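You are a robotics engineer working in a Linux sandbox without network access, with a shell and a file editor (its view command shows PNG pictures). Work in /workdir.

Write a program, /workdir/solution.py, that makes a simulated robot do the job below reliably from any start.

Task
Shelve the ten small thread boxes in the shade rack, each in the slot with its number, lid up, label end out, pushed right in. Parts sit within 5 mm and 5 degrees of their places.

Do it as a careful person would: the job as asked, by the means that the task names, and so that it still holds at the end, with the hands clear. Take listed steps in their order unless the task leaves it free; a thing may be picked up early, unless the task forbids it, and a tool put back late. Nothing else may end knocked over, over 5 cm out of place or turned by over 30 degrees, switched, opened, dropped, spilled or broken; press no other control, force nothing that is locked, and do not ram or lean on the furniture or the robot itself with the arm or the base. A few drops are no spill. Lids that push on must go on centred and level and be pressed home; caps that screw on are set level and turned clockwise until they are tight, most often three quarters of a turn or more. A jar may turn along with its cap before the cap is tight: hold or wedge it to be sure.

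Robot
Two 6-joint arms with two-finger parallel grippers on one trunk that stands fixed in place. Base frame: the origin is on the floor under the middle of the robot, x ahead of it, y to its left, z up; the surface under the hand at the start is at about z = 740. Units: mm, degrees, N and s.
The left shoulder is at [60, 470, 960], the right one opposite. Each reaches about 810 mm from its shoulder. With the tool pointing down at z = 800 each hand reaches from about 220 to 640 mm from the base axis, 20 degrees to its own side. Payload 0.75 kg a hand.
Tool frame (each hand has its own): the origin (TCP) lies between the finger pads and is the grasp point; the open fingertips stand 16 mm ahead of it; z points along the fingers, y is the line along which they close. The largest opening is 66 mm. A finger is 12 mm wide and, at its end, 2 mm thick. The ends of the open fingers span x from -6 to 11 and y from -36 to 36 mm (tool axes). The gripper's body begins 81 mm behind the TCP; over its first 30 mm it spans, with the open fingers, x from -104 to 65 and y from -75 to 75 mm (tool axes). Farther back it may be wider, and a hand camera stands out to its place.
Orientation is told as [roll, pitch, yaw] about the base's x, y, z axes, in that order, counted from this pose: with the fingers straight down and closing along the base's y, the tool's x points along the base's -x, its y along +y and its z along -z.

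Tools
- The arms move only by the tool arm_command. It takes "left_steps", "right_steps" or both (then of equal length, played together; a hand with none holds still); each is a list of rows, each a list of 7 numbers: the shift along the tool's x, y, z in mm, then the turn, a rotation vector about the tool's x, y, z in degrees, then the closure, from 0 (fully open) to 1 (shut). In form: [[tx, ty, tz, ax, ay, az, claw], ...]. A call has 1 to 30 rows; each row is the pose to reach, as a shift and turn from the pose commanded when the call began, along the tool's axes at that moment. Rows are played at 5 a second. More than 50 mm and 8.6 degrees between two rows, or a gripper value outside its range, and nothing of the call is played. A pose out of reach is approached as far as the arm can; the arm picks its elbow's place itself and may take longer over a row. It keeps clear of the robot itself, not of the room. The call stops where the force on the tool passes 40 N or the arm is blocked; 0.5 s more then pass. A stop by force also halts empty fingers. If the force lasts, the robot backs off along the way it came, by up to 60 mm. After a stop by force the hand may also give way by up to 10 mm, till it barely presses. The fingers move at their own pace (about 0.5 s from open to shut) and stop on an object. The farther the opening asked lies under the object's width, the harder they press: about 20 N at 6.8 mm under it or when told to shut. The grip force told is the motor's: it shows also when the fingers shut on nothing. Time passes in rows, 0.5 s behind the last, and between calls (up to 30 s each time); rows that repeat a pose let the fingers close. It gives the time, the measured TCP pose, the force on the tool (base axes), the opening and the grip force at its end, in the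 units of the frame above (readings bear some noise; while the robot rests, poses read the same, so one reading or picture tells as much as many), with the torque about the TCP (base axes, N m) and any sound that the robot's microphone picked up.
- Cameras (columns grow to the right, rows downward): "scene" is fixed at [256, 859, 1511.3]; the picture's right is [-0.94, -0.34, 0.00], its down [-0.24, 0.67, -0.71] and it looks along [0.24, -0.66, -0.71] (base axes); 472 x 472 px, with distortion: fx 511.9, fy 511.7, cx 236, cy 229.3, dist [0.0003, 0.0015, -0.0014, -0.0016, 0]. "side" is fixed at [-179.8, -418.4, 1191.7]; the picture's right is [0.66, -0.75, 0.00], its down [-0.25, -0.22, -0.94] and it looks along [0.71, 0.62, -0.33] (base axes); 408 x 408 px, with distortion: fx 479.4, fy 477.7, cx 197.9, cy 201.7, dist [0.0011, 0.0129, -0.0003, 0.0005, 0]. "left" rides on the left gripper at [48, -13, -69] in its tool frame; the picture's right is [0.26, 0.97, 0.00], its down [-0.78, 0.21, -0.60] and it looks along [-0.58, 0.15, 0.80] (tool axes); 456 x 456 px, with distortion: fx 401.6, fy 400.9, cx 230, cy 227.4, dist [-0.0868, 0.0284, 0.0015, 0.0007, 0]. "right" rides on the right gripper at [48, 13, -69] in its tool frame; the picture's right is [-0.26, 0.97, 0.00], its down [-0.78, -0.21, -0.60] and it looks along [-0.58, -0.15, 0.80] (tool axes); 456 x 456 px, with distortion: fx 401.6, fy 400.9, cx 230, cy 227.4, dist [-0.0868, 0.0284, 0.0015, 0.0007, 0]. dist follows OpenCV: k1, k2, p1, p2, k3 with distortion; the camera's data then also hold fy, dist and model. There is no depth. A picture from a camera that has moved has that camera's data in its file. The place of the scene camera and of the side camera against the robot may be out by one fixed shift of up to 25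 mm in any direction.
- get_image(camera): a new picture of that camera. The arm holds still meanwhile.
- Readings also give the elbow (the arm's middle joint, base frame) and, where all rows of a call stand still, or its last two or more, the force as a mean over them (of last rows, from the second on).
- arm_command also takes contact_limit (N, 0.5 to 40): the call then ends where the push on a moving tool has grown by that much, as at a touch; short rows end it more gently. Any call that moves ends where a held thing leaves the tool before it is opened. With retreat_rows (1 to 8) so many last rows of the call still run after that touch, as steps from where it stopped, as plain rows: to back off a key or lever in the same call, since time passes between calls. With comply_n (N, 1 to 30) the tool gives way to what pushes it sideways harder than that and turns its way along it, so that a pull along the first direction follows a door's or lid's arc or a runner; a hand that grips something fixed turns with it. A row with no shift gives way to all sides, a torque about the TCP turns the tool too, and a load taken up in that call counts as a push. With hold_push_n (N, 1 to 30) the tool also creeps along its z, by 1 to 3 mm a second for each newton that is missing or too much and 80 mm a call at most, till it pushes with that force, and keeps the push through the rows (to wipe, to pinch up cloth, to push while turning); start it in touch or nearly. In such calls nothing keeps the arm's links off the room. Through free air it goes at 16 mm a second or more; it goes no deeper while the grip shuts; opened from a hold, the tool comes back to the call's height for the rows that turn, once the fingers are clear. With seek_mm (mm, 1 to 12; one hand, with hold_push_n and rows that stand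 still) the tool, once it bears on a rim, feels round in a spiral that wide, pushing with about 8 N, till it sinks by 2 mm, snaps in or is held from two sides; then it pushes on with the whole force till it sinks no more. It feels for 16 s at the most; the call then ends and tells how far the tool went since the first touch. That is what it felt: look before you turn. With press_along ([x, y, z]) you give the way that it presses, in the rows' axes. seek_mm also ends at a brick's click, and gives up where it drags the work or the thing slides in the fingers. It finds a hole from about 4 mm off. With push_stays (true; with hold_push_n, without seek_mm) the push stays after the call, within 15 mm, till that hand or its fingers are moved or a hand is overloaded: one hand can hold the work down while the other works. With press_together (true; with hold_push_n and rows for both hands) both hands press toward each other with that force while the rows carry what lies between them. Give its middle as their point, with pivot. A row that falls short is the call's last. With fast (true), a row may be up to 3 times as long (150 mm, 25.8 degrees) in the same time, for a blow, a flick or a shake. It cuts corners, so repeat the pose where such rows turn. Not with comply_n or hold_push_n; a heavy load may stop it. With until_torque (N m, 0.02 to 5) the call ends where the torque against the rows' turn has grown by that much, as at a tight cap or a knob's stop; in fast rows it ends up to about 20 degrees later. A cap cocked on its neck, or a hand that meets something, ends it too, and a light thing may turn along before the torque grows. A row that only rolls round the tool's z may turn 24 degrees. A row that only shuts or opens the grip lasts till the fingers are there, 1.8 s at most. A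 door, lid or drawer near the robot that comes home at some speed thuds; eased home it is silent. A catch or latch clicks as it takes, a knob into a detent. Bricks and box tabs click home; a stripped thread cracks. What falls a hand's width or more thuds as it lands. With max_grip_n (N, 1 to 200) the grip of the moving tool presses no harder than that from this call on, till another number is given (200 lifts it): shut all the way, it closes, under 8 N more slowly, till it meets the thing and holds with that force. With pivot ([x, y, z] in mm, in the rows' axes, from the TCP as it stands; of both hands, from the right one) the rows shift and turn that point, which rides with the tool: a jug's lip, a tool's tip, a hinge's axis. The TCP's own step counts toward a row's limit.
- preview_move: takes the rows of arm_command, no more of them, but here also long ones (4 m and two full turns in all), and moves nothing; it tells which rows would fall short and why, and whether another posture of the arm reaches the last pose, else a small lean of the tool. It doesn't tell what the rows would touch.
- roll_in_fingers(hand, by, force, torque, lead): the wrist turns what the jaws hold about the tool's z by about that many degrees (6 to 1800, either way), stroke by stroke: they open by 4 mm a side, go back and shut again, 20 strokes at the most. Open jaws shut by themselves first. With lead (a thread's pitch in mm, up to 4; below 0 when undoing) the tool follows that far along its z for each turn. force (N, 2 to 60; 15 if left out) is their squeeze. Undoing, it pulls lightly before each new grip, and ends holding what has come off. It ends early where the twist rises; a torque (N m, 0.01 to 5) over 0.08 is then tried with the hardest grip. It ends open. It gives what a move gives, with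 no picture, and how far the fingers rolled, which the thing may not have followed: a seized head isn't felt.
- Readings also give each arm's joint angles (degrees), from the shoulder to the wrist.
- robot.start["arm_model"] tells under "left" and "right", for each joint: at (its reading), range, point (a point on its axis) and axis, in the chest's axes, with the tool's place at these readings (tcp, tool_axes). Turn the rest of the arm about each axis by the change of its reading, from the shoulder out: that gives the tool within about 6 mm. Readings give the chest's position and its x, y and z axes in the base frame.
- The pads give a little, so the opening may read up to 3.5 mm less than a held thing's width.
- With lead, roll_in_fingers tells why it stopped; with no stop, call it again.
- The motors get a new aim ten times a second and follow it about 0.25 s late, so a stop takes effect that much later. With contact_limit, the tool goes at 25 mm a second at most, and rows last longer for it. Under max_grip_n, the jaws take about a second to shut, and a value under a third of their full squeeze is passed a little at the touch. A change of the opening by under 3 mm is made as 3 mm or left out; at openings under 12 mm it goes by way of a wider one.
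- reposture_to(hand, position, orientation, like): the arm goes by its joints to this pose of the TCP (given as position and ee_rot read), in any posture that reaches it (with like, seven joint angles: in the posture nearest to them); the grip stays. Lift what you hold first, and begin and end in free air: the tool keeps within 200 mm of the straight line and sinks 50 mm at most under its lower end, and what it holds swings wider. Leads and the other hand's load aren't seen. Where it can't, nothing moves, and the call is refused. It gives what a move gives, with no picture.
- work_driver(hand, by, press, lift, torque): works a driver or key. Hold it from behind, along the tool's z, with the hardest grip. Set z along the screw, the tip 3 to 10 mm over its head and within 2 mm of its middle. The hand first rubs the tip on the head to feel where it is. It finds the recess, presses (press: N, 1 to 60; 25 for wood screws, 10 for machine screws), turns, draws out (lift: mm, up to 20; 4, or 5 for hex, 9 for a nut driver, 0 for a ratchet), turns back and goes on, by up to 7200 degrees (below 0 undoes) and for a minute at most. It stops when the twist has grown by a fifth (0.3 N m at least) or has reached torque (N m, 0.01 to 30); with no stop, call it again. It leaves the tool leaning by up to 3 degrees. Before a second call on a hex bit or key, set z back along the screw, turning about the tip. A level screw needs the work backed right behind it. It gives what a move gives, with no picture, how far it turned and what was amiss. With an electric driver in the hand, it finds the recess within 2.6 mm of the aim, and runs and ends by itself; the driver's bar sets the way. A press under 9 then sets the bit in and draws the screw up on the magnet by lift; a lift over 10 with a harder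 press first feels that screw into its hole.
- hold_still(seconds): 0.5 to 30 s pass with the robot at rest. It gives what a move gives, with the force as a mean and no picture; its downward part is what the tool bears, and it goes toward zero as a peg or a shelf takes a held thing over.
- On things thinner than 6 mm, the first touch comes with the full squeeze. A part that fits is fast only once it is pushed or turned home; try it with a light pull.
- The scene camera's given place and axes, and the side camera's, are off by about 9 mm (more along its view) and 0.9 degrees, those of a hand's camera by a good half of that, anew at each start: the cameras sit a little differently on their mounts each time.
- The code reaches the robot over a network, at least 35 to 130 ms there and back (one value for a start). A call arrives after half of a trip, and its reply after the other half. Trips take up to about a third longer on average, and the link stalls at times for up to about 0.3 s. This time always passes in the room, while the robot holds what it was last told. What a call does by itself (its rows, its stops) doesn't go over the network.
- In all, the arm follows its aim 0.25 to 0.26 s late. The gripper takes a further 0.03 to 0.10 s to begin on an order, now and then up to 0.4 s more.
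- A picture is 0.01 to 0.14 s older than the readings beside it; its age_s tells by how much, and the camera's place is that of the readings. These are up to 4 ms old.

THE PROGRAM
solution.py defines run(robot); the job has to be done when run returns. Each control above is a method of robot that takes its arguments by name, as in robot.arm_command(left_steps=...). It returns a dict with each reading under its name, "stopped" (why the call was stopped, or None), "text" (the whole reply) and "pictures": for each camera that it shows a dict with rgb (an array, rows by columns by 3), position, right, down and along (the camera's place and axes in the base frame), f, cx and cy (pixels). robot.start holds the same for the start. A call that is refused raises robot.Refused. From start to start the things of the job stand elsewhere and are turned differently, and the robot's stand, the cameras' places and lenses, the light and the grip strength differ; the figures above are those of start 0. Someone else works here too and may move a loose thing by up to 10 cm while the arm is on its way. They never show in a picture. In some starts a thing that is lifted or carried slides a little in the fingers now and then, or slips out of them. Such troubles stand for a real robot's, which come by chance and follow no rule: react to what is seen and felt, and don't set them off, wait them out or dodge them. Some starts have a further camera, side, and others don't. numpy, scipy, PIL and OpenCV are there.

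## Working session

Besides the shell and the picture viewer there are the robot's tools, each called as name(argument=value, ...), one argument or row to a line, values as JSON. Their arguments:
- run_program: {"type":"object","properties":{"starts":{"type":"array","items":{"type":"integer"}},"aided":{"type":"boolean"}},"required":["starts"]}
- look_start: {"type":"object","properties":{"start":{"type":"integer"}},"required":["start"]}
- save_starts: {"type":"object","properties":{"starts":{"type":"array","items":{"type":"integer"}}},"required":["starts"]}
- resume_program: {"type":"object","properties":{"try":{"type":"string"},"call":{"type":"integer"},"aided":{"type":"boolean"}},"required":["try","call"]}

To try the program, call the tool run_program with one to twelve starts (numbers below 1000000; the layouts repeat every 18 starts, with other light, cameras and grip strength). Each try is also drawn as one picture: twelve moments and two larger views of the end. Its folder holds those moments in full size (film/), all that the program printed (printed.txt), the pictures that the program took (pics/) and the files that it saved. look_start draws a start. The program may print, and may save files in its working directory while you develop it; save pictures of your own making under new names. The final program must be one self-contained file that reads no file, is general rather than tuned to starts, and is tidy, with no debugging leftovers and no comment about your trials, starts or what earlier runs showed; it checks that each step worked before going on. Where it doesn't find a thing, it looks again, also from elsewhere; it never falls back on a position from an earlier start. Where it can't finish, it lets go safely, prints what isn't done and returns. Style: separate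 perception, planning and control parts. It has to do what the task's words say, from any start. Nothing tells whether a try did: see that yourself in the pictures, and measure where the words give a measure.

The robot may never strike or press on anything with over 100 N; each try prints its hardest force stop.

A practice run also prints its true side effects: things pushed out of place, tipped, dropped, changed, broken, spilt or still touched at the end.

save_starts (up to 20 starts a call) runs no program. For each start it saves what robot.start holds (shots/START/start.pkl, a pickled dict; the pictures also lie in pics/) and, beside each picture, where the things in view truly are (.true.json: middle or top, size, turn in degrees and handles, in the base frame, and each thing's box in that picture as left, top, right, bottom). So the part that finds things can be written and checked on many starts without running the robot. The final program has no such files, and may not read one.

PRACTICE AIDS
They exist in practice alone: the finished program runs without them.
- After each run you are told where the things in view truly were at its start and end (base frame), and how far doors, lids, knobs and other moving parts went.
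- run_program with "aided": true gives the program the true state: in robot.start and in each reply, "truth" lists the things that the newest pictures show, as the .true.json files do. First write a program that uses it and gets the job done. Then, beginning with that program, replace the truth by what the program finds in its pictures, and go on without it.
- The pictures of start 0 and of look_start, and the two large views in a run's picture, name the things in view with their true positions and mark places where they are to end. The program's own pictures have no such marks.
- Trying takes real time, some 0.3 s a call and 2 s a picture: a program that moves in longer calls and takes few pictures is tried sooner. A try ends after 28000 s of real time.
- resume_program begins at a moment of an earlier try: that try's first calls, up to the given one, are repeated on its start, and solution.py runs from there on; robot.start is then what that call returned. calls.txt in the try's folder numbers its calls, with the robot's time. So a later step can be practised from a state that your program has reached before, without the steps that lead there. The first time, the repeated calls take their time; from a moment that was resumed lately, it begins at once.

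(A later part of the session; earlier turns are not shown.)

```bash
cd /workdir/dev; wc -l src/*.py; cat src/a_geometry.py src/b_*.py
```

```text
  108 src/a_geometry.py
  218 src/b_models.py
  406 src/c_vision.py
  369 src/d_world.py
  353 src/e_planning.py
  142 src/f_control.py
  344 src/g_task.py
 1940 total
"""Shelves ten thread boxes in the shade rack.

Parts: geometry and part models, perception, world state, planning, control and the task.
Units are mm, degrees, N and s. A pose is a 4 x 4 matrix; a twist is a shift and a rotation vector.
"""
import itertools
import math
from dataclasses import dataclass

import cv2
import numpy as np
from scipy.spatial.transform import Rotation

# ======================================================================================
# Geometry
# ======================================================================================

X, Y, Z = np.eye(3)
RAD = math.pi / 180


def frame(shift=(0, 0, 0), rotation=(0, 0, 0)):
    pose = np.eye(4)
    pose[:3, :3] = cv2.Rodrigues(np.asarray(rotation, float) * RAD)[0]
    pose[:3, 3] = shift
    return pose


def nudge(vector):
    return frame(vector[:3], vector[3:])


def twist(pose):
    return np.r_[pose[:3, 3], Rotation.from_matrix(pose[:3, :3]).as_rotvec(degrees=True)]


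def inverse(pose):
    result = np.eye(4)
    result[:3, :3] = pose[:3, :3].T
    result[:3, 3] = -pose[:3, :3].T @ pose[:3, 3]
    return result


def apply(pose, points):
    """Points carried by one pose, or by each of a stack of poses."""
    points = np.asarray(points, float)
    if pose.ndim == 3:
        return points @ pose[:, :3, :3].transpose(0, 2, 1) + pose[:, None, :3, 3]
    return points @ pose[:3, :3].T + pose[:3, 3]


def adjoint(pose):
    """Maps a small twist in the pose's own axes to the same motion in the outer axes."""
    rotation, (x, y, z) = pose[:3, :3], pose[:3, 3] * RAD
    lever = np.array([[0, -z, y], [z, 0, -x], [-y, x, 0]])
    return np.block([[rotation, lever @ rotation], [np.zeros((3, 3)), rotation]])


def blend(start, goal, share):
    return start @ nudge(twist(inverse(start) @ goal) * share)


def unit(vectors):
    return vectors / (np.linalg.norm(vectors, axis=-1, keepdims=True) + 1e-12)


def heading(pose):
    return math.degrees(math.atan2(pose[1, 0], pose[0, 0]))


def wrap(angle):
    return (angle + 180) % 360 - 180


def gap(first, second):
    return float(np.linalg.norm(first[:3, 3] - second[:3, 3]))


def spread(*sigmas):
    return np.diag(np.square(np.array(sigmas, float)))


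@dataclass
class Block:
    """An oriented cuboid."""
    pose: np.ndarray
    half: np.ndarray

    @staticmethod
    def between(pose, low, high):
        low, high = np.array(low, float), np.array(high, float)
        return Block(pose @ frame((low + high) / 2), (high - low) / 2)

    def distance(self, points):
        excess = np.abs(apply(inverse(self.pose), points.reshape(-1, 3))) - self.half
        outside = np.linalg.norm(np.maximum(excess, 0), axis=1)
        return (outside + np.minimum(excess.max(1), 0)).reshape(points.shape[:-1])

    def hides(self, eye, points):
        local = inverse(self.pose)
        eye = apply(local, eye)
        rays = apply(local, points) - eye
        rays[np.abs(rays) < 1e-9] = 1e-9
        near, far = (-self.half - eye) / rays, (self.half - eye) / rays
        enter, leave = np.minimum(near, far).max(1), np.maximum(near, far).min(1)
        return (enter < np.minimum(leave, 0.995)) & (leave > 0)


# ======================================================================================
# Part models
# ======================================================================================

BOARD_Z = 746.0

# Box axes: origin in the middle, x from the label end to the nose, z through the lid.
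BOX_HALF = np.array([60.0, 25.0, 21.0])
OVAL_HALF = np.array([36.0, 16.87])
BEVELLED_HALF = np.array([59.8, 24.45, 20.65])
LABEL_Y, LABEL_Z = (-19.8, 19.8), (-15.0, 12.55)

# Rack axes: origin under the middle, x into the slots, y to the left, z up.
SLOT_PITCH = 56.0
SHELF_FRONT = (-74.0, -48.9)
SHELF_TOP = (34.4, 100.4)
LIP_HEIGHT = 17.5
SEATED_X = 11.2
SLOTS = [(tier, column) for tier in (0, 1) for column in range(5)]

# Finger corners in tool axes, y counted outward from the inner face.
FINGER_CORNERS = np.array([[16.7, 17.5, -20], [9.2, 2.4, 16], [9.2, 0, 16], [-0.65, 0, 16], [-16.7, 4.4, -30]])
FINGERTIP = np.array([-0.7, 0.0, 16.0])


def slot_pose(slot):
    """The seated box in rack axes."""
    tier, column = slot
    return frame((SEATED_X, (2 - column) * SLOT_PITCH, SHELF_TOP[tier] + BOX_HALF[2]))


def stroke(start, end, bright, faces, count, signed=True):
    """Samples of a straight edge: point, way to its brighter side, tangent, two face normals, sign flag."""
    start, end = np.asarray(start, float), np.asarray(end, float)
    points = start + np.linspace(0.12, 0.88, count)[:, None] * (end - start)
    rest = np.r_[bright, unit(end - start), faces[0], faces[-1], signed]
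    return np.hstack([points, np.tile(rest, (count, 1))])


def panel(origin, first, first_span, second, second_span, face, bright_inside, count):
    """The four edges of a printed rectangle."""
    sign, edges = (1 if bright_inside else -1), []
    for u, u_span, v, v_span in ((first, first_span, second, second_span), (second, second_span, first, first_span)):
        for level, inward in zip(v_span, (v, -v)):
            base = origin + level * v
            edges.append(stroke(base + u_span[0] * u, base + u_span[1] * u, sign * inward, [face], count))
    return np.vstack(edges)


def slot_origin(slot):
    tier, column = slot
    return np.array([SHELF_FRONT[tier], (2 - column) * SLOT_PITCH, SHELF_TOP[tier]])


def slot_edges(slot):
    """The printed labels on top and in front of a slot."""
    origin = slot_origin(slot)
    edges = [panel(origin, X, (3.4, 23.2), Y, (-23.7, 23.7), Z, True, 6),
             panel(origin, X, (5.45, 21.2), Y, (6.75, 21.1), Z, False, 3),
             panel(origin, Z, (-14.7, -3.2), Y, (6.75, 21.1), -X, False, 4),
             stroke(origin - 33 * Y - Z, origin + 33 * Y - Z, -Z, [-X], 6)]
    if slot[0] == 1:
        edges.append(stroke(origin - 33 * Y - 17 * Z, origin + 33 * Y - 17 * Z, Z, [-X], 6))
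    return np.vstack(edges)


def oval_edges(count=56):
    angle = np.arange(count) * 2 * math.pi / count
    cos, sin, zero = np.cos(angle), np.sin(angle), np.zeros(count)
    tangent = unit(np.c_[-OVAL_HALF[0] * sin, OVAL_HALF[1] * cos, zero])
    points = np.c_[OVAL_HALF[0] * cos, OVAL_HALF[1] * sin, zero + BOX_HALF[2]]
    return np.c_[points, np.cross(Z, tangent), tangent, np.tile(np.r_[Z, Z, 1], (count, 1))]


def outline_edges():
    edges = []
    for along, u, v in ((X, Y, Z), (Y, Z, X), (Z, X, Y)):
        for s, t in itertools.product((-1, 1), repeat=2):
            middle, reach = (s * u + t * v) * BEVELLED_HALF, along * BOX_HALF
            count = 14 if along is X else 9
            edges.append(stroke(middle - reach, middle + reach, s * u + t * v, [s * u, t * v], count, signed=False))
    return np.vstack(edges)


def finger_corners(opening, side):
    return (FINGER_CORNERS + Y * opening / 2) * (1, side, 1)


def finger_edges(opening):
    """The fingers' outline as the hand's camera sees it."""
    edges = []
    for side in (-1, 1):
        root_near, tip_near, tip_inner, tip_far, root_far = finger_corners(opening, side)
        edges += [stroke(tip_near, root_near, X + side * Y, [np.zeros(3)], 20),
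                  stroke(tip_inner, tip_far, Z - side * Y, [np.zeros(3)], 8),
                  stroke(tip_far, root_far, -X - side * Y, [np.zeros(3)], 20)]
    return np.vstack(edges)


def grid(*axes):
    return np.array(list(itertools.product(*axes)), float)


RACK_EDGES = np.vstack([slot_edges(slot) for slot in SLOTS])
OVAL_EDGES = oval_edges()
LABEL_EDGES = panel(-BOX_HALF[0] * X, Y, LABEL_Y, Z, LABEL_Z, -X, True, 10)
BOX_EDGES = np.vstack([OVAL_EDGES, LABEL_EDGES, outline_edges()])
OVAL, LABEL = slice(0, len(OVAL_EDGES)), slice(len(OVAL_EDGES), len(OVAL_EDGES) + len(LABEL_EDGES))
PRINT, OUTLINE = slice(0, LABEL.stop), slice(LABEL.stop, None)
HALF_TURN = frame(rotation=Z * 180)
QUARTER_TURNS = np.array([frame(rotation=X * angle) for angle in (0, 90, 180, 270)])


def quarter(box):
    """Which long face of a box is up, in quarter turns from the lid."""
    return int(np.argmax((box @ QUARTER_TURNS)[:, 2, 2] + (0.25, 0, 0, 0)))


def resting(rotation):
    """A box turned like this on the board, in the axes of a box that lies flat there."""
    return frame(Z * (np.abs(rotation[2, :3]) @ BOX_HALF - BOX_HALF[2])) @ rotation


def lies_flat(box):
    return box[2, 2] > math.cos(7 * RAD) and abs(box[2, 3] - BOARD_Z - BOX_HALF[2]) < 10


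def rack_solids(rack):
    """The shelves and side walls, a little undersize, as things that hide others."""
    spans = [((-73.3, -139, 18), (74, 139, 33.7)), ((-48.2, -139, 83.5), (74, 139, 99.7)),
             ((-33, 141, 0), (74, 144, 135)), ((-33, -144, 0), (74, -141, 135))]
    return [Block.between(rack, *span) for span in spans]


def rack_bulk(rack):
    """The room that the rack takes when it is full."""
    return [Block.between(rack, (SHELF_FRONT[0], -146, 0), (74, 146, SHELF_TOP[0])),
            Block.between(rack, (SHELF_FRONT[1], -146, 0), (74, 146, 150))]


def keep_outs(rack):
    """The board, what stands behind and beside it, and the robot's own stand."""
    base = np.eye(4)
    return [Block.between(rack, (-900, -900, -200), (900, 900, 0)),
            Block.between(rack, (100, -215, 0), (500, 215, 150)),
            Block.between(rack, (135, -1200, 0), (500, 1200, 270)),
            Block.between(rack, (-260, 425, 0), (500, 900, 95)),
            Block.between(rack, (-260, -900, 0), (500, -540, 130)),
            Block.between(base, (-400, -700, 0), (185, 700, 850)),
            Block.between(base, (-100, 380, 0), (150, 560, 1010)),
            Block.between(base, (-100, -560, 0), (150, -380, 1010))]


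def shell(low, high, spacing):
    """Points on the faces of a cuboid."""
    points = grid(*[np.linspace(a, b, int((b - a) / spacing) + 2) for a, b in zip(low, high)])
    return points[(np.isclose(points, low) | np.isclose(points, high)).any(1)]


def finger_points(opening):
    """Points on both fingers in tool axes, tips first."""
    points = []
    for z in (16, 9, 2, -6, -15, -25, -36, -48, -62):
        rise = min(16 - z, 64)
        points.append(grid(np.linspace(-0.7 - 0.38 * rise, 9.2 + 0.28 * rise, 2 + rise // 14),
                           np.outer((-1, 1), opening / 2 + np.array([0, 2.4 + 0.43 * rise])).ravel(), (z,)))
    return np.vstack(points)


TIP_COUNT = 16
HAND_POINTS = np.vstack([shell((-18, -76, -97), (33, 76, -72), 30), shell((35, -35, -88), (70, 35, -65), 36),
                         shell((-108, -32, -145), (-55, 32, -103), 33), shell((-34, -34, -240), (34, 34, -110), 50)])
BOX_POINTS = shell(-BOX_HALF, BOX_HALF, 26)
DOWN = frame(rotation=(0, 180, 0))


class Chain:
    """An arm's six turning joints: base, shoulder, elbow, forearm roll, wrist pitch, wrist roll."""

    def __init__(self, start, side):
        model = start["arm_model"][side]
        points = np.array(model["point"])
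        upper = points[3] - points[1]
        self.shoulder = points[1] + start["chest position"]
        self.upper, self.forearm = np.linalg.norm(upper), np.linalg.norm(points[5] - points[3])
        self.hand = np.linalg.norm(model["tcp"] - points[5])
        bend = math.acos(upper @ (points[5] - points[3]) / self.upper / self.forearm)
        self.crook = model["at"][3] * RAD - bend
        self.low, self.high = np.delete(model["range"], 2, axis=0).T + np.array([[3], [-3]])
        self.low[2], self.high[2], self.low[4] = 26, 162, 10

    def forward(self, joints):
        base, shoulder, elbow, roll, pitch, spin = joints
        upper = frame(self.shoulder, Z * base) @ frame(rotation=Y * (shoulder + self.crook / RAD))
        forearm = upper @ frame(Z * self.upper, Y * (elbow - self.crook / RAD))
        return forearm @ frame(Z * self.forearm, Z * roll) @ frame(rotation=Y * pitch) @ frame(Z * self.hand, Z * spin)

    def solve(self, poses):
        """Joint angles for one pose or a stack of poses; NaN where out of reach."""
        x, y, z = np.moveaxis(poses[..., :3, 3] - poses[..., :3, 2] * self.hand - self.shoulder, -1, 0)
        square, a, b = x * x + y * y + z * z, self.upper, self.forearm
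        with np.errstate(invalid="ignore"):
            shoulder = np.arctan2(np.hypot(x, y), z) - np.arccos((a * a + square - b * b) / (2 * a * np.sqrt(square)))
            elbow = np.arccos((square - a * a - b * b) / (2 * a * b))
        base, slope = np.arctan2(y, x), shoulder + elbow
        outward = np.stack([np.cos(base), np.sin(base), 0 * base], -1)
        along = outward * np.sin(slope)[..., None] + Z * np.cos(slope)[..., None]
        across = np.cross(Z, outward)
        wrist = np.stack([np.cross(across, along), across, along], -2) @ poses[..., :3, :3]
        return np.stack([base, shoulder - self.crook, elbow + self.crook,
                         np.arctan2(wrist[..., 1, 2], wrist[..., 0, 2]), np.arccos(np.clip(wrist[..., 2, 2], -1, 1)),
                         np.arctan2(wrist[..., 2, 1], -wrist[..., 2, 0])], -1) / RAD

    def margin(self, joints):
        """Degrees left to the nearest joint limit or stretched posture; below zero if there are none."""
        return np.nan_to_num(np.minimum(joints - self.low, self.high - joints).min(-1), nan=-99.0)
```

```bash
cd /workdir/dev; cat src/c_*.py
```

```text
# ======================================================================================
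# Perception: pictures in, poses in the camera's axes out
# ======================================================================================

CREAM = np.array([1.0, 0.88, 0.66], np.float32)
BLOOM = 0.37  # pixels by which a bright area spreads over its edge


def sample(image, pixels):
    flat = np.asarray(pixels, np.float32).reshape(-1, 2)
    if not len(flat):
        return np.zeros(np.shape(pixels)[:-1] + image.shape[2:], np.float32)
    grid = np.resize(flat, (-(-len(flat) // 256), 256, 2))
    values = cv2.remap(image, grid, None, cv2.INTER_LINEAR, borderMode=cv2.BORDER_REPLICATE)
    return values.reshape((-1,) + image.shape[2:])[:len(flat)].reshape(np.shape(pixels)[:-1] + image.shape[2:])


class View:
    """One picture with its lens, and what stands in the way of its sight."""

    def __init__(self, picture):
        self.rgb = np.asarray(picture["rgb"], np.float32)
        self.pale = (self.rgb / CREAM).min(2)
        smooth = cv2.GaussianBlur(self.pale, (0, 0), 1.5)
        self.gradient = np.dstack([cv2.Sobel(smooth, -1, 1, 0), cv2.Sobel(smooth, -1, 0, 1)]) / 8
        self.gradient /= np.linalg.norm(self.gradient, axis=2, keepdims=True) + 3
        self.focal = np.array([picture["f"], picture.get("fy", picture["f"])], float)
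        self.centre = np.array([picture["cx"], picture["cy"]], float)
        self.lens = np.asarray(picture.get("dist", np.zeros(5)), float)
        self.told = frame(picture["position"])
        axes = np.array([picture["right"], picture["down"], picture["along"]]).T
        self.told[:3, :3] = Rotation.from_matrix(axes).as_matrix()
        self.free = np.zeros(self.pale.shape, np.float32)
        self.free[3:-3, 3:-3] = 1

    def pixels(self, points):
        depth = np.maximum(points[..., 2], 1.0)
        x, y = (np.clip(points[..., axis] / depth, -1.6, 1.6) for axis in (0, 1))
        k1, k2, p1, p2, k3 = self.lens
        r2 = x * x + y * y
        radial = 1 + r2 * (k1 + r2 * (k2 + r2 * k3))
        bent = (x * radial + 2 * p1 * x * y + p2 * (r2 + 2 * x * x),
                y * radial + 2 * p2 * x * y + p1 * (r2 + 2 * y * y))
        return np.stack(bent, -1) * self.focal + self.centre

    def rays(self, pixels):
        matrix = np.array([[self.focal[0], 0, self.centre[0]], [0, self.focal[1], self.centre[1]], [0, 0, 1]])
        flat = cv2.undistortPoints(np.asarray(pixels, float).reshape(-1, 1, 2), matrix, self.lens)[:, 0]
        return np.c_[flat, np.ones(len(flat))]

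    def mask_fingers(self, tool, opening):
        for side in (-1, 1):
            root_near, tip_near, tip_inner, tip_far, root_far = finger_corners(opening, side)
            ends = [tip_near + (root_near - tip_near) * 1.6, tip_far + (root_far - tip_far) * 1.4]
            behind = ends[1] + (25, side * 25, 0)
            outline = self.pixels(apply(tool, [ends[0], tip_near, tip_inner, tip_far, ends[1], behind]))
            hull = cv2.convexHull(np.round(outline).astype(np.int32))
            cv2.fillConvexPoly(self.free, hull, 0)
            cv2.polylines(self.free, [hull], True, 0, 7)

    def shows(self, points, blocks=()):
        """Which points, in the camera's axes, are in plain sight."""
        seen = (points[:, 2] > 15) & (sample(self.free, self.pixels(points)) > 0.99)
        for block in blocks:
            seen &= ~block.hides(np.zeros(3), points)
        return seen

    def colour(self, points, blocks=()):
        """The median colour of the visible points, or None if too few show."""
        points = points[self.shows(points, blocks)]
        return np.median(sample(self.rgb, self.pixels(points)), axis=0) if len(points) >= 4 else None


@dataclass
class Fit:
    pose: np.ndarray
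    information: np.ndarray
    expected: np.ndarray
    found: np.ndarray
    label_evidence: float = 0.0

    def share(self, part=slice(None), least=1):
        """How many of the edge samples that should show were found."""
        return self.found[part].sum() / max(self.expected[part].sum(), least)

    def turned(self):
        """The same sighting of a box, with its ends swapped."""
        swap = adjoint(HALF_TURN)
        return Fit(self.pose @ HALF_TURN, swap @ self.information @ swap, self.expected, self.found,
                   -self.label_evidence)

    def merit(self):
        return 2 * int(self.found.sum()) - int(self.expected.sum())


def project_edges(view, pose, edges, blocks):
    """Pixels, normals toward the brighter side and visibility of edge samples."""
    points = apply(pose, edges[:, :3])
    pixels = view.pixels(points)
    tangent = view.pixels(apply(pose, edges[:, :3] + 0.2 * edges[:, 6:9])) - pixels
    bright = view.pixels(apply(pose, edges[:, :3] + 0.2 * edges[:, 3:6])) - pixels
    normals = unit(np.c_[-tangent[:, 1], tangent[:, 0]])
    normals[(normals * bright).sum(1) < 0] *= -1
    sight = unit(inverse(pose)[:3, 3] - edges[:, :3])
    facing = np.maximum((sight * edges[:, 9:12]).sum(1), (sight * edges[:, 12:15]).sum(1)) > 0.13
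    return pixels, normals, (facing | ~edges[:, 9:12].any(1)) & view.shows(points, blocks)


def search_edges(view, pixels, normals, signed, radius, magnification):
    """The offset of the best edge along each normal, and whether there is one. Near edges are the more blurred."""
    steps = np.arange(-radius - 6.25, radius + 6.3, 0.5)
    line = pixels[:, None] + steps[None, :, None] * normals[:, None]
    across = np.c_[-normals[:, 1], normals[:, 0]][:, None]
    colours = sum(sample(view.rgb, line + k * across) for k in (-1, 0, 1)) / 3
    colours[signed] = (colours[signed] / CREAM).min(2, keepdims=True)
    sums = np.cumsum(colours, axis=1)
    rows, middles = np.arange(len(pixels))[:, None], np.arange(12, len(steps) - 13)
    widths = np.clip(2.6 + magnification, 4, 12).astype(int)[:, None]
    inside = (sums[rows, middles + widths] - sums[rows, middles]) / widths[..., None]
    rise = inside - (sums[rows, middles] - sums[rows, middles - widths]) / widths[..., None]
    rise = np.where(signed[:, None], rise[..., 0], np.abs(rise).max(2))
    steps, rows = steps[middles] + 0.25, rows[:, 0]
    best = 1 + np.argmax(rise[:, 1:-1] * (1 - 0.5 * (steps[1:-1] / radius) ** 2), axis=1)
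    for _ in range(2):
        best = np.clip(best + np.argmax([rise[rows, best + k] for k in (-1, 0, 1)], axis=0) - 1, 1, len(steps) - 2)
    before, peak, after = rise[rows, best - 1], rise[rows, best], rise[rows, best + 1]
    clear = (peak >= np.maximum(before, after)) & (peak > 3.5 + 0.07 * inside[rows, best].min(1))
    refinement = 0.25 * (before - after) / np.minimum(before - 2 * peak + after, -1e-6)
    return steps[best] + refinement + BLOOM * signed, clear


def align(view, pose, edges, prior, covariance, radii, blocks=()):
    """Pulls a model's edges onto the picture's, held near the prior pose by its covariance."""
    stiffness, signed = np.linalg.inv(covariance), edges[:, 15] > 0
    information, found, expected = np.zeros((6, 6)), np.zeros(len(edges), bool), np.zeros(len(edges), bool)
    for radius in radii:
        pixels, normals, expected = project_edges(view, pose, edges, blocks)
        magnification = view.focal[0] / np.maximum(apply(pose, edges[:, :3])[:, 2], 1)
        offsets, clear = search_edges(view, pixels[expected], normals[expected], signed[expected], radius + 0.5,
                                      magnification[expected])
        used = np.flatnonzero(expected)[clear]
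        found = np.zeros(len(edges), bool)
        if len(used) < 6:
            return Fit(pose, np.zeros((6, 6)), expected, found)
        model, normals = edges[used, :3], normals[used]
        targets = pixels[used] + offsets[clear, None] * normals
        noise = np.where(signed, 0.55 + 0.1 * magnification, 0.9 + 0.4 * magnification)[used]
        for step in range(4):
            points = apply(pose, model)
            misses = ((targets - view.pixels(points)) * normals).sum(1)
            slope = normals * view.focal / points[:, 2:]
            slope = np.c_[slope, -(slope * points[:, :2]).sum(1) / points[:, 2]] @ pose[:3, :3]
            jacobian = np.c_[slope, np.cross(model, slope) * RAD]
            scale = np.maximum(noise, radius / (2 + 1.5 * step))
            weights = 1 / (noise * (1 + (misses / scale) ** 2)) ** 2
            information = jacobian.T @ (jacobian * weights[:, None])
            pull = jacobian.T @ (weights * misses) + stiffness @ twist(inverse(pose) @ prior)
            pose = pose @ nudge(np.linalg.solve(information + stiffness, pull))
        found[used[np.abs(misses) < 1.6 * noise]] = True
    return Fit(pose, information, expected, found)


def slide_onto_edges(view, guesses, edges, reach, blocks=()):
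    """Turns the line of sight to each guessed pose, by up to reach pixels, to where it meets the most edges.

    Gives the poses so found, the best first.
    """
    gradient = np.pad(view.gradient, ((reach, reach), (reach, reach), (0, 0)))
    matches, size = [], 2 * reach + 1
    for guess in guesses:
        pixels, normals, seen = project_edges(view, guess, edges, blocks)
        scores = np.zeros((size, size), np.float32)
        for (column, row), normal in zip(np.round(pixels[seen]).astype(int), normals[seen].astype(np.float32)):
            scores += gradient[row:row + size, column:column + size] @ normal
        row, column = np.unravel_index(scores.argmax(), scores.shape)
        if seen.any():
            middle = pixels[seen].mean(0)
            old, new = view.rays([middle, middle + (column - reach, row - reach)])
            guess = frame(rotation=np.cross(unit(old), unit(new)) / RAD) @ guess
        matches.append((scores.max() - 0.4 * seen.sum(), guess))
    return [pose for _, pose in sorted(matches, key=lambda match: -match[0])]


def camera_spread(pose, shift, turn):
    """The covariance, in a thing's axes, that comes of not knowing where the camera is."""
    mapping = adjoint(inverse(pose))
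    return mapping @ spread(*[shift] * 3, *[turn] * 3) @ mapping.T


def fit_fingers(view, tool, opening):
    """The tool's pose as the camera sees it."""
    edges = finger_edges(opening)
    fits = []
    for depth in range(-18, 19, 4):
        guesses = [frame((x, y, depth)) @ tool for x, y in itertools.product((-8, 0, 8), repeat=2)]
        pose = slide_onto_edges(view, guesses, edges, 28)[0]
        fits.append(align(view, pose, edges, tool, camera_spread(tool, 5.0, 0.4), (12, 8, 5, 3, 2, 2)))
    return max(fits, key=lambda fit: fit.share(least=50))


def find_ovals(view, camera):
    """Rough poses, in the base frame, of the boxes whose lid shows its whole oval."""
    smooth = cv2.GaussianBlur(view.pale, (0, 0), 0.7)
    poses = []
    for level in np.geomspace(70, 245, 16):
        contours, _ = cv2.findContours((smooth > level).astype(np.uint8), cv2.RETR_LIST, cv2.CHAIN_APPROX_NONE)
        for contour in contours:
            if len(contour) < 50 or cv2.contourArea(contour, oriented=True) > -150:
                continue
            pose = oval_pose(view.rays(contour) @ camera[:3, :3].T, camera[:3, 3])
            if pose is not None:
                poses.append(pose)
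    groups = []
    for pose in poses:
        sight = (pose[:3, 3] - camera[:3, 3]) / gap(pose, camera)
        group = next((members for way, members in groups if np.linalg.norm(way - sight) < 0.04), None)
        groups.append((sight, [pose])) if group is None else group.append(pose)
    return [members[len(members) // 2] for _, members in groups]


def oval_pose(rays, eye):
    """The level box whose oval has this outline, if there is one."""
    if rays[:, 2].max() > -0.2:
        return None
    ground = rays[:, :2] / -rays[:, 2:]
    middle, axes, angle = cv2.fitEllipse((ground * 1000).astype(np.float32))
    middle, axes = np.array(middle) / 1000, np.array(axes) / 2000
    if not 1.65 < axes[1] / max(axes[0], 1e-6) < 2.7:
        return None
    local = (ground - middle) @ frame(rotation=(0, 0, angle))[:2, :2] / axes
    if np.quantile(np.abs(np.linalg.norm(local, axis=1) - 1), 0.9) > 0.085:
        return None
    depth = math.sqrt(OVAL_HALF.prod() / axes.prod())
    height = eye[2] - depth - BOX_HALF[2]
    if not -45 < height - BOARD_Z < 200:
        return None
    return frame((*(eye[:2] + middle * depth), height), (0, 0, wrap(angle + 90)))


def search_reach(view, pose, points, covariance):
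    """How many pixels from their expected places these points of a thing may show."""
    pixels = view.pixels(apply(pose, points))
    factor = np.linalg.cholesky(covariance + 1e-6 * np.eye(6))
    variance = sum(((view.pixels(apply(pose @ nudge(step), points)) - pixels) ** 2).sum(1) for step in factor.T)
    return int(np.clip(2.5 * math.sqrt(np.median(variance)) + 3, 5, 45))


def track(view, guess, covariance, guide, edges, blocks):
    """Fits a model near its expected pose; the guide edges, which are the clearest, lead the way."""
    seen = project_edges(view, guess, guide, blocks)[2]
    if seen.sum() < 18:
        return None
    leeway = 4 * covariance + spread(1.5, 1.5, 1.5, 0.7, 0.7, 0.7)
    pose, = slide_onto_edges(view, [guess], guide, search_reach(view, guess, guide[seen, :3], covariance), blocks)
    pose = align(view, pose, guide, guess, leeway, (9, 6, 4), blocks).pose
    return align(view, pose, edges, guess, leeway, (6, 4, 3, 2), blocks)


def track_rack(view, guess, covariance, blocks):
    fit = track(view, guess, covariance, RACK_EDGES, RACK_EDGES, blocks)
    return fit if fit and fit.share(least=30) > 0.68 else None


def faces_camera(pose, least_angle):
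    """Whether a box's lid is seen from at least this far above."""
    return unit(inverse(pose)[:3, 3] - Z * BOX_HALF[2])[2] > math.sin(least_angle * RAD)


def judge_box(fit, outline=0.45, bare=False):
    """Passes a fit that rests on enough of the box's print or, if bare, on nearly all that should show of the box.

    Notes whether the label end is borne out.
    """
    if fit is None or fit.share(OUTLINE, 10) < outline:
        return None
    printed = max(fit.share(OVAL, 24), fit.share(LABEL, 24), fit.share(PRINT, 32)) >= 0.8
    if not (printed or bare and fit.share(least=24) >= 0.8):
        return None
    if fit.expected[LABEL].sum() >= 20:
        fit.label_evidence = 2 * fit.share(LABEL) - 1.1
    return fit


def track_box(view, guess, covariance, blocks, bare=False):
    fit = judge_box(track(view, guess, covariance, BOX_EDGES[PRINT], BOX_EDGES, blocks), bare=bare)
    if fit is None and bare:
        return judge_box(track(view, guess, covariance, BOX_EDGES, BOX_EDGES, blocks), bare=True)
    return fit


def fit_new_box(view, guess, blocks):
    leeway = spread(10, 10, 15, 6, 6, 6)
    pose = align(view, guess, OVAL_EDGES, guess, leeway, (4, 3, 2)).pose
    if lettering_bias(view, pose) < 0:
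        pose, guess = pose @ HALF_TURN, guess @ HALF_TURN
    return judge_box(align(view, pose, BOX_EDGES, guess, leeway, (7, 5, 3, 2), blocks), outline=0.55)


def fit_held_box(view, tool, held, blocks):
    """Finds the box between the fingers, where it may have slid and swung since it was last seen."""
    mapping = adjoint(inverse(held))
    covariance = mapping @ spread(3, 0.7, 3, 1.2, 2.5, 1.2) @ mapping.T
    bare = not faces_camera(tool @ held, 14)
    guide = BOX_EDGES if bare else BOX_EDGES[PRINT]
    near = judge_box(track(view, tool @ held, covariance, guide, BOX_EDGES, blocks), 0.3, bare)
    if near and near.share() > 0.85:
        return near
    shifts = grid((-12, 0, 12, 24), (-6, 3, 12, 21, 30), range(-40, 41, 8))
    guesses = [tool @ frame((x, 0, z), Y * swing) @ held for x, z, swing in shifts]
    guesses = slide_onto_edges(view, guesses, guide, 32, blocks)[:12]
    if bare:
        guesses += [tool @ frame(rotation=turn) @ held for turn in grid((-8, 0, 8), (-6, 0, 6), (-8, 0, 8))]
    leeway, best, merit = spread(20, 20, 20, 10, 10, 10), near, near.merit() + 14 if near else -np.inf
    for pose in guesses:
        fit = judge_box(align(view, pose, BOX_EDGES, pose, leeway, (20, 15, 12, 9, 6, 4, 3, 2), blocks), bare=bare)
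        if fit and pinched(inverse(tool) @ fit.pose) and fit.merit() > merit:
            best, merit = fit, fit.merit()
    return best


def find_tumbled_box(view, camera, blocks):
    """Looks for a box's outline on the board, whichever way it lies. Gives a fit for each way round that it may be."""
    rays = view.rays(grid(*[np.linspace(0.12, 0.88, 7) * size for size in view.free.shape[::-1]])) @ camera[:3, :3].T
    rays = rays[rays[:, 2] < -0.5]
    spots = camera[:3, 3] + rays * (BOARD_Z + BOX_HALF[2] - camera[2, 3]) / rays[:, 2:]
    rests = [resting(frame(rotation=turn)) for turn in (0 * X, 90 * X, 45 * X, 22 * Y, -22 * Y, 90 * Y)]
    guesses = [inverse(camera) @ frame(spot, Z * yaw) @ rest
               for spot in spots for yaw in range(0, 180, 15) for rest in rests]
    leeway, fits = spread(25, 25, 25, 15, 15, 15), []
    for guess in slide_onto_edges(view, guesses, BOX_EDGES[OUTLINE][::2], 32, blocks)[:16]:
        for turn in QUARTER_TURNS[:2]:
            fits.append(align(view, guess @ turn, BOX_EDGES[OUTLINE], guess @ turn, leeway, (12, 9, 7, 5, 3), blocks))
    if not fits:
        return []
    poses = [pose for turn in QUARTER_TURNS for pose in max(fits, key=Fit.merit).pose @ turn @ [np.eye(4), HALF_TURN]]
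    fits = [judge_box(align(view, pose, BOX_EDGES, pose, leeway, (7, 5, 3, 2), blocks), bare=True) for pose in poses]
    return [fit for fit in fits if fit and fit.found.sum() >= 48]


def pinched(held):
    """Whether a box at this pose in the tool's axes lies between the fingers."""
    return abs(held[1, 3]) < 6 and np.abs(held[1, 1:3]).max() > math.cos(16 * RAD)


def find_rack(view, camera, tier):
    """Looks for a tier's row of labels in a plan view. Gives the fit, and whether it is sure to the slot."""
    cell, corner, height = 2.0, camera[:2, 3] - 600, BOARD_Z + SHELF_TOP[tier]
    points = apply(inverse(camera), np.c_[corner + grid(range(600), range(600)) * cell, np.full(360000, height)])
    seen = view.shows(points).reshape(600, 600).astype(np.float32)
    plan = np.log(sample(view.rgb.min(2), view.pixels(points)) + 20).reshape(600, 600)
    plan = seen * (plan - cv2.blur(plan * seen, (25, 25)) / (cv2.blur(seen, (25, 25)) + 1e-3))
    middle = frame((SHELF_FRONT[tier] + 13.25, 0, SHELF_TOP[tier]))
    matches = []
    scales = 1 + np.arange(-24, 25, 8) / (camera[2, 3] - height)
    for yaw, scale in itertools.product(range(-32, 33, 4), scales):
        x, y = (grid(range(-55, 56), range(-85, 86)) * cell / scale @ frame(rotation=(0, 0, yaw))[:2, :2]).T
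        strip = (np.abs(x) < 14) & (np.abs(y) < 2.5 * SLOT_PITCH + 8)
        label = (np.abs(x) < 10) & (np.abs(y) < 2.5 * SLOT_PITCH) & (np.abs((y + 28) % SLOT_PITCH - 28) < 24)
        pattern = (label - strip * label.sum() / strip.sum()).reshape(111, 171).astype(np.float32)
        scores = cv2.filter2D(plan, -1, pattern) / scale
        place = corner + cell * np.array(np.unravel_index(scores.argmax(), scores.shape))
        place = camera[:3, 3] + (np.r_[place, height] - camera[:3, 3]) / scale
        matches.append((scores.max(), inverse(camera) @ frame(place, (0, 0, yaw)) @ inverse(middle)))
    matches.sort(key=lambda match: -match[0])
    guesses = [match @ middle @ frame(rotation=turn) @ inverse(middle)
               for _, match in matches[:12] for turn in grid((-4, 0, 4), (-4, 0, 4), (-1.5, 1.5))]
    pose = slide_onto_edges(view, guesses, RACK_EDGES[::2], 28)[0]
    leeway = spread(20, 20, 20, 5, 5, 5)
    pose = align(view, pose, RACK_EDGES, pose, leeway, (10, 8, 6, 4, 3)).pose
    shifted = [pose @ frame(Y * SLOT_PITCH * step) for step in range(-3, 4)]
    fits = sorted((align(view, pose, RACK_EDGES, pose, leeway, (6, 4, 3, 2, 2)) for pose in shifted),
                  key=Fit.merit, reverse=True)
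    if fits[0].share(least=300) < 0.55:
        return None, False
    return fits[0], fits[0].merit() > fits[1].merit() + 40 and fits[0].expected.mean() > 0.85


def tint(view, pose, coloured, neutral, blocks):
    """A print's colour against the pale print beside it, as logarithms; light and camera cancel."""
    colours = [view.colour(apply(pose, points), blocks) for points in (coloured, neutral)]
    return None if colours[0] is None or colours[1] is None else np.log((colours[0] + 8) / (colours[1] + 8))


def swatch_tint(view, rack, slot, blocks=()):
    coloured = grid((10, 13, 16), (11, 14, 17), (0,))
    neutral = np.vstack([grid((9, 13, 17), (4.5,), (0,)), grid((13,), (-21.5,), (0,))])
    return tint(view, rack @ frame(slot_origin(slot)), coloured, neutral, blocks)


def lid_tint(view, pose, blocks=()):
    coloured = grid((-32, -27, -22, 22, 27, 32), (-19.5, -17.5, 17.5, 19.5), BOX_HALF[2:])
    neutral = np.vstack([grid((-16, -8, 0, 8, 16), (-11.5, 11.5), BOX_HALF[2:]), grid((-30, 30), (0,), BOX_HALF[2:])])
    return tint(view, pose, coloured, neutral, blocks) if faces_camera(pose, 7) else None


def lettering_bias(view, pose, blocks=()):
    """Above zero if the name's tall letters lie toward the label end, as they do on a box."""
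    points = grid(np.arange(-24, 24.1, 0.75), np.arange(-8.5, 8.6, 0.5), BOX_HALF[2:])
    if not (faces_camera(pose, 7) and view.shows(apply(pose, points), blocks).all()):
        return 0.0
    shade = sample(view.rgb[..., 0], view.pixels(apply(pose, points))).reshape(65, 35)
    ink = np.clip(0.93 - shade / (np.quantile(shade, 0.85, axis=1)[:, None] + 1), 0, None).ravel()
    weight = ink * np.clip(np.abs(points[:, 1]) - 2.5, 0, 3)
    return float(-(weight * np.sign(points[:, 0])).sum() / (weight.sum() + 5))
```

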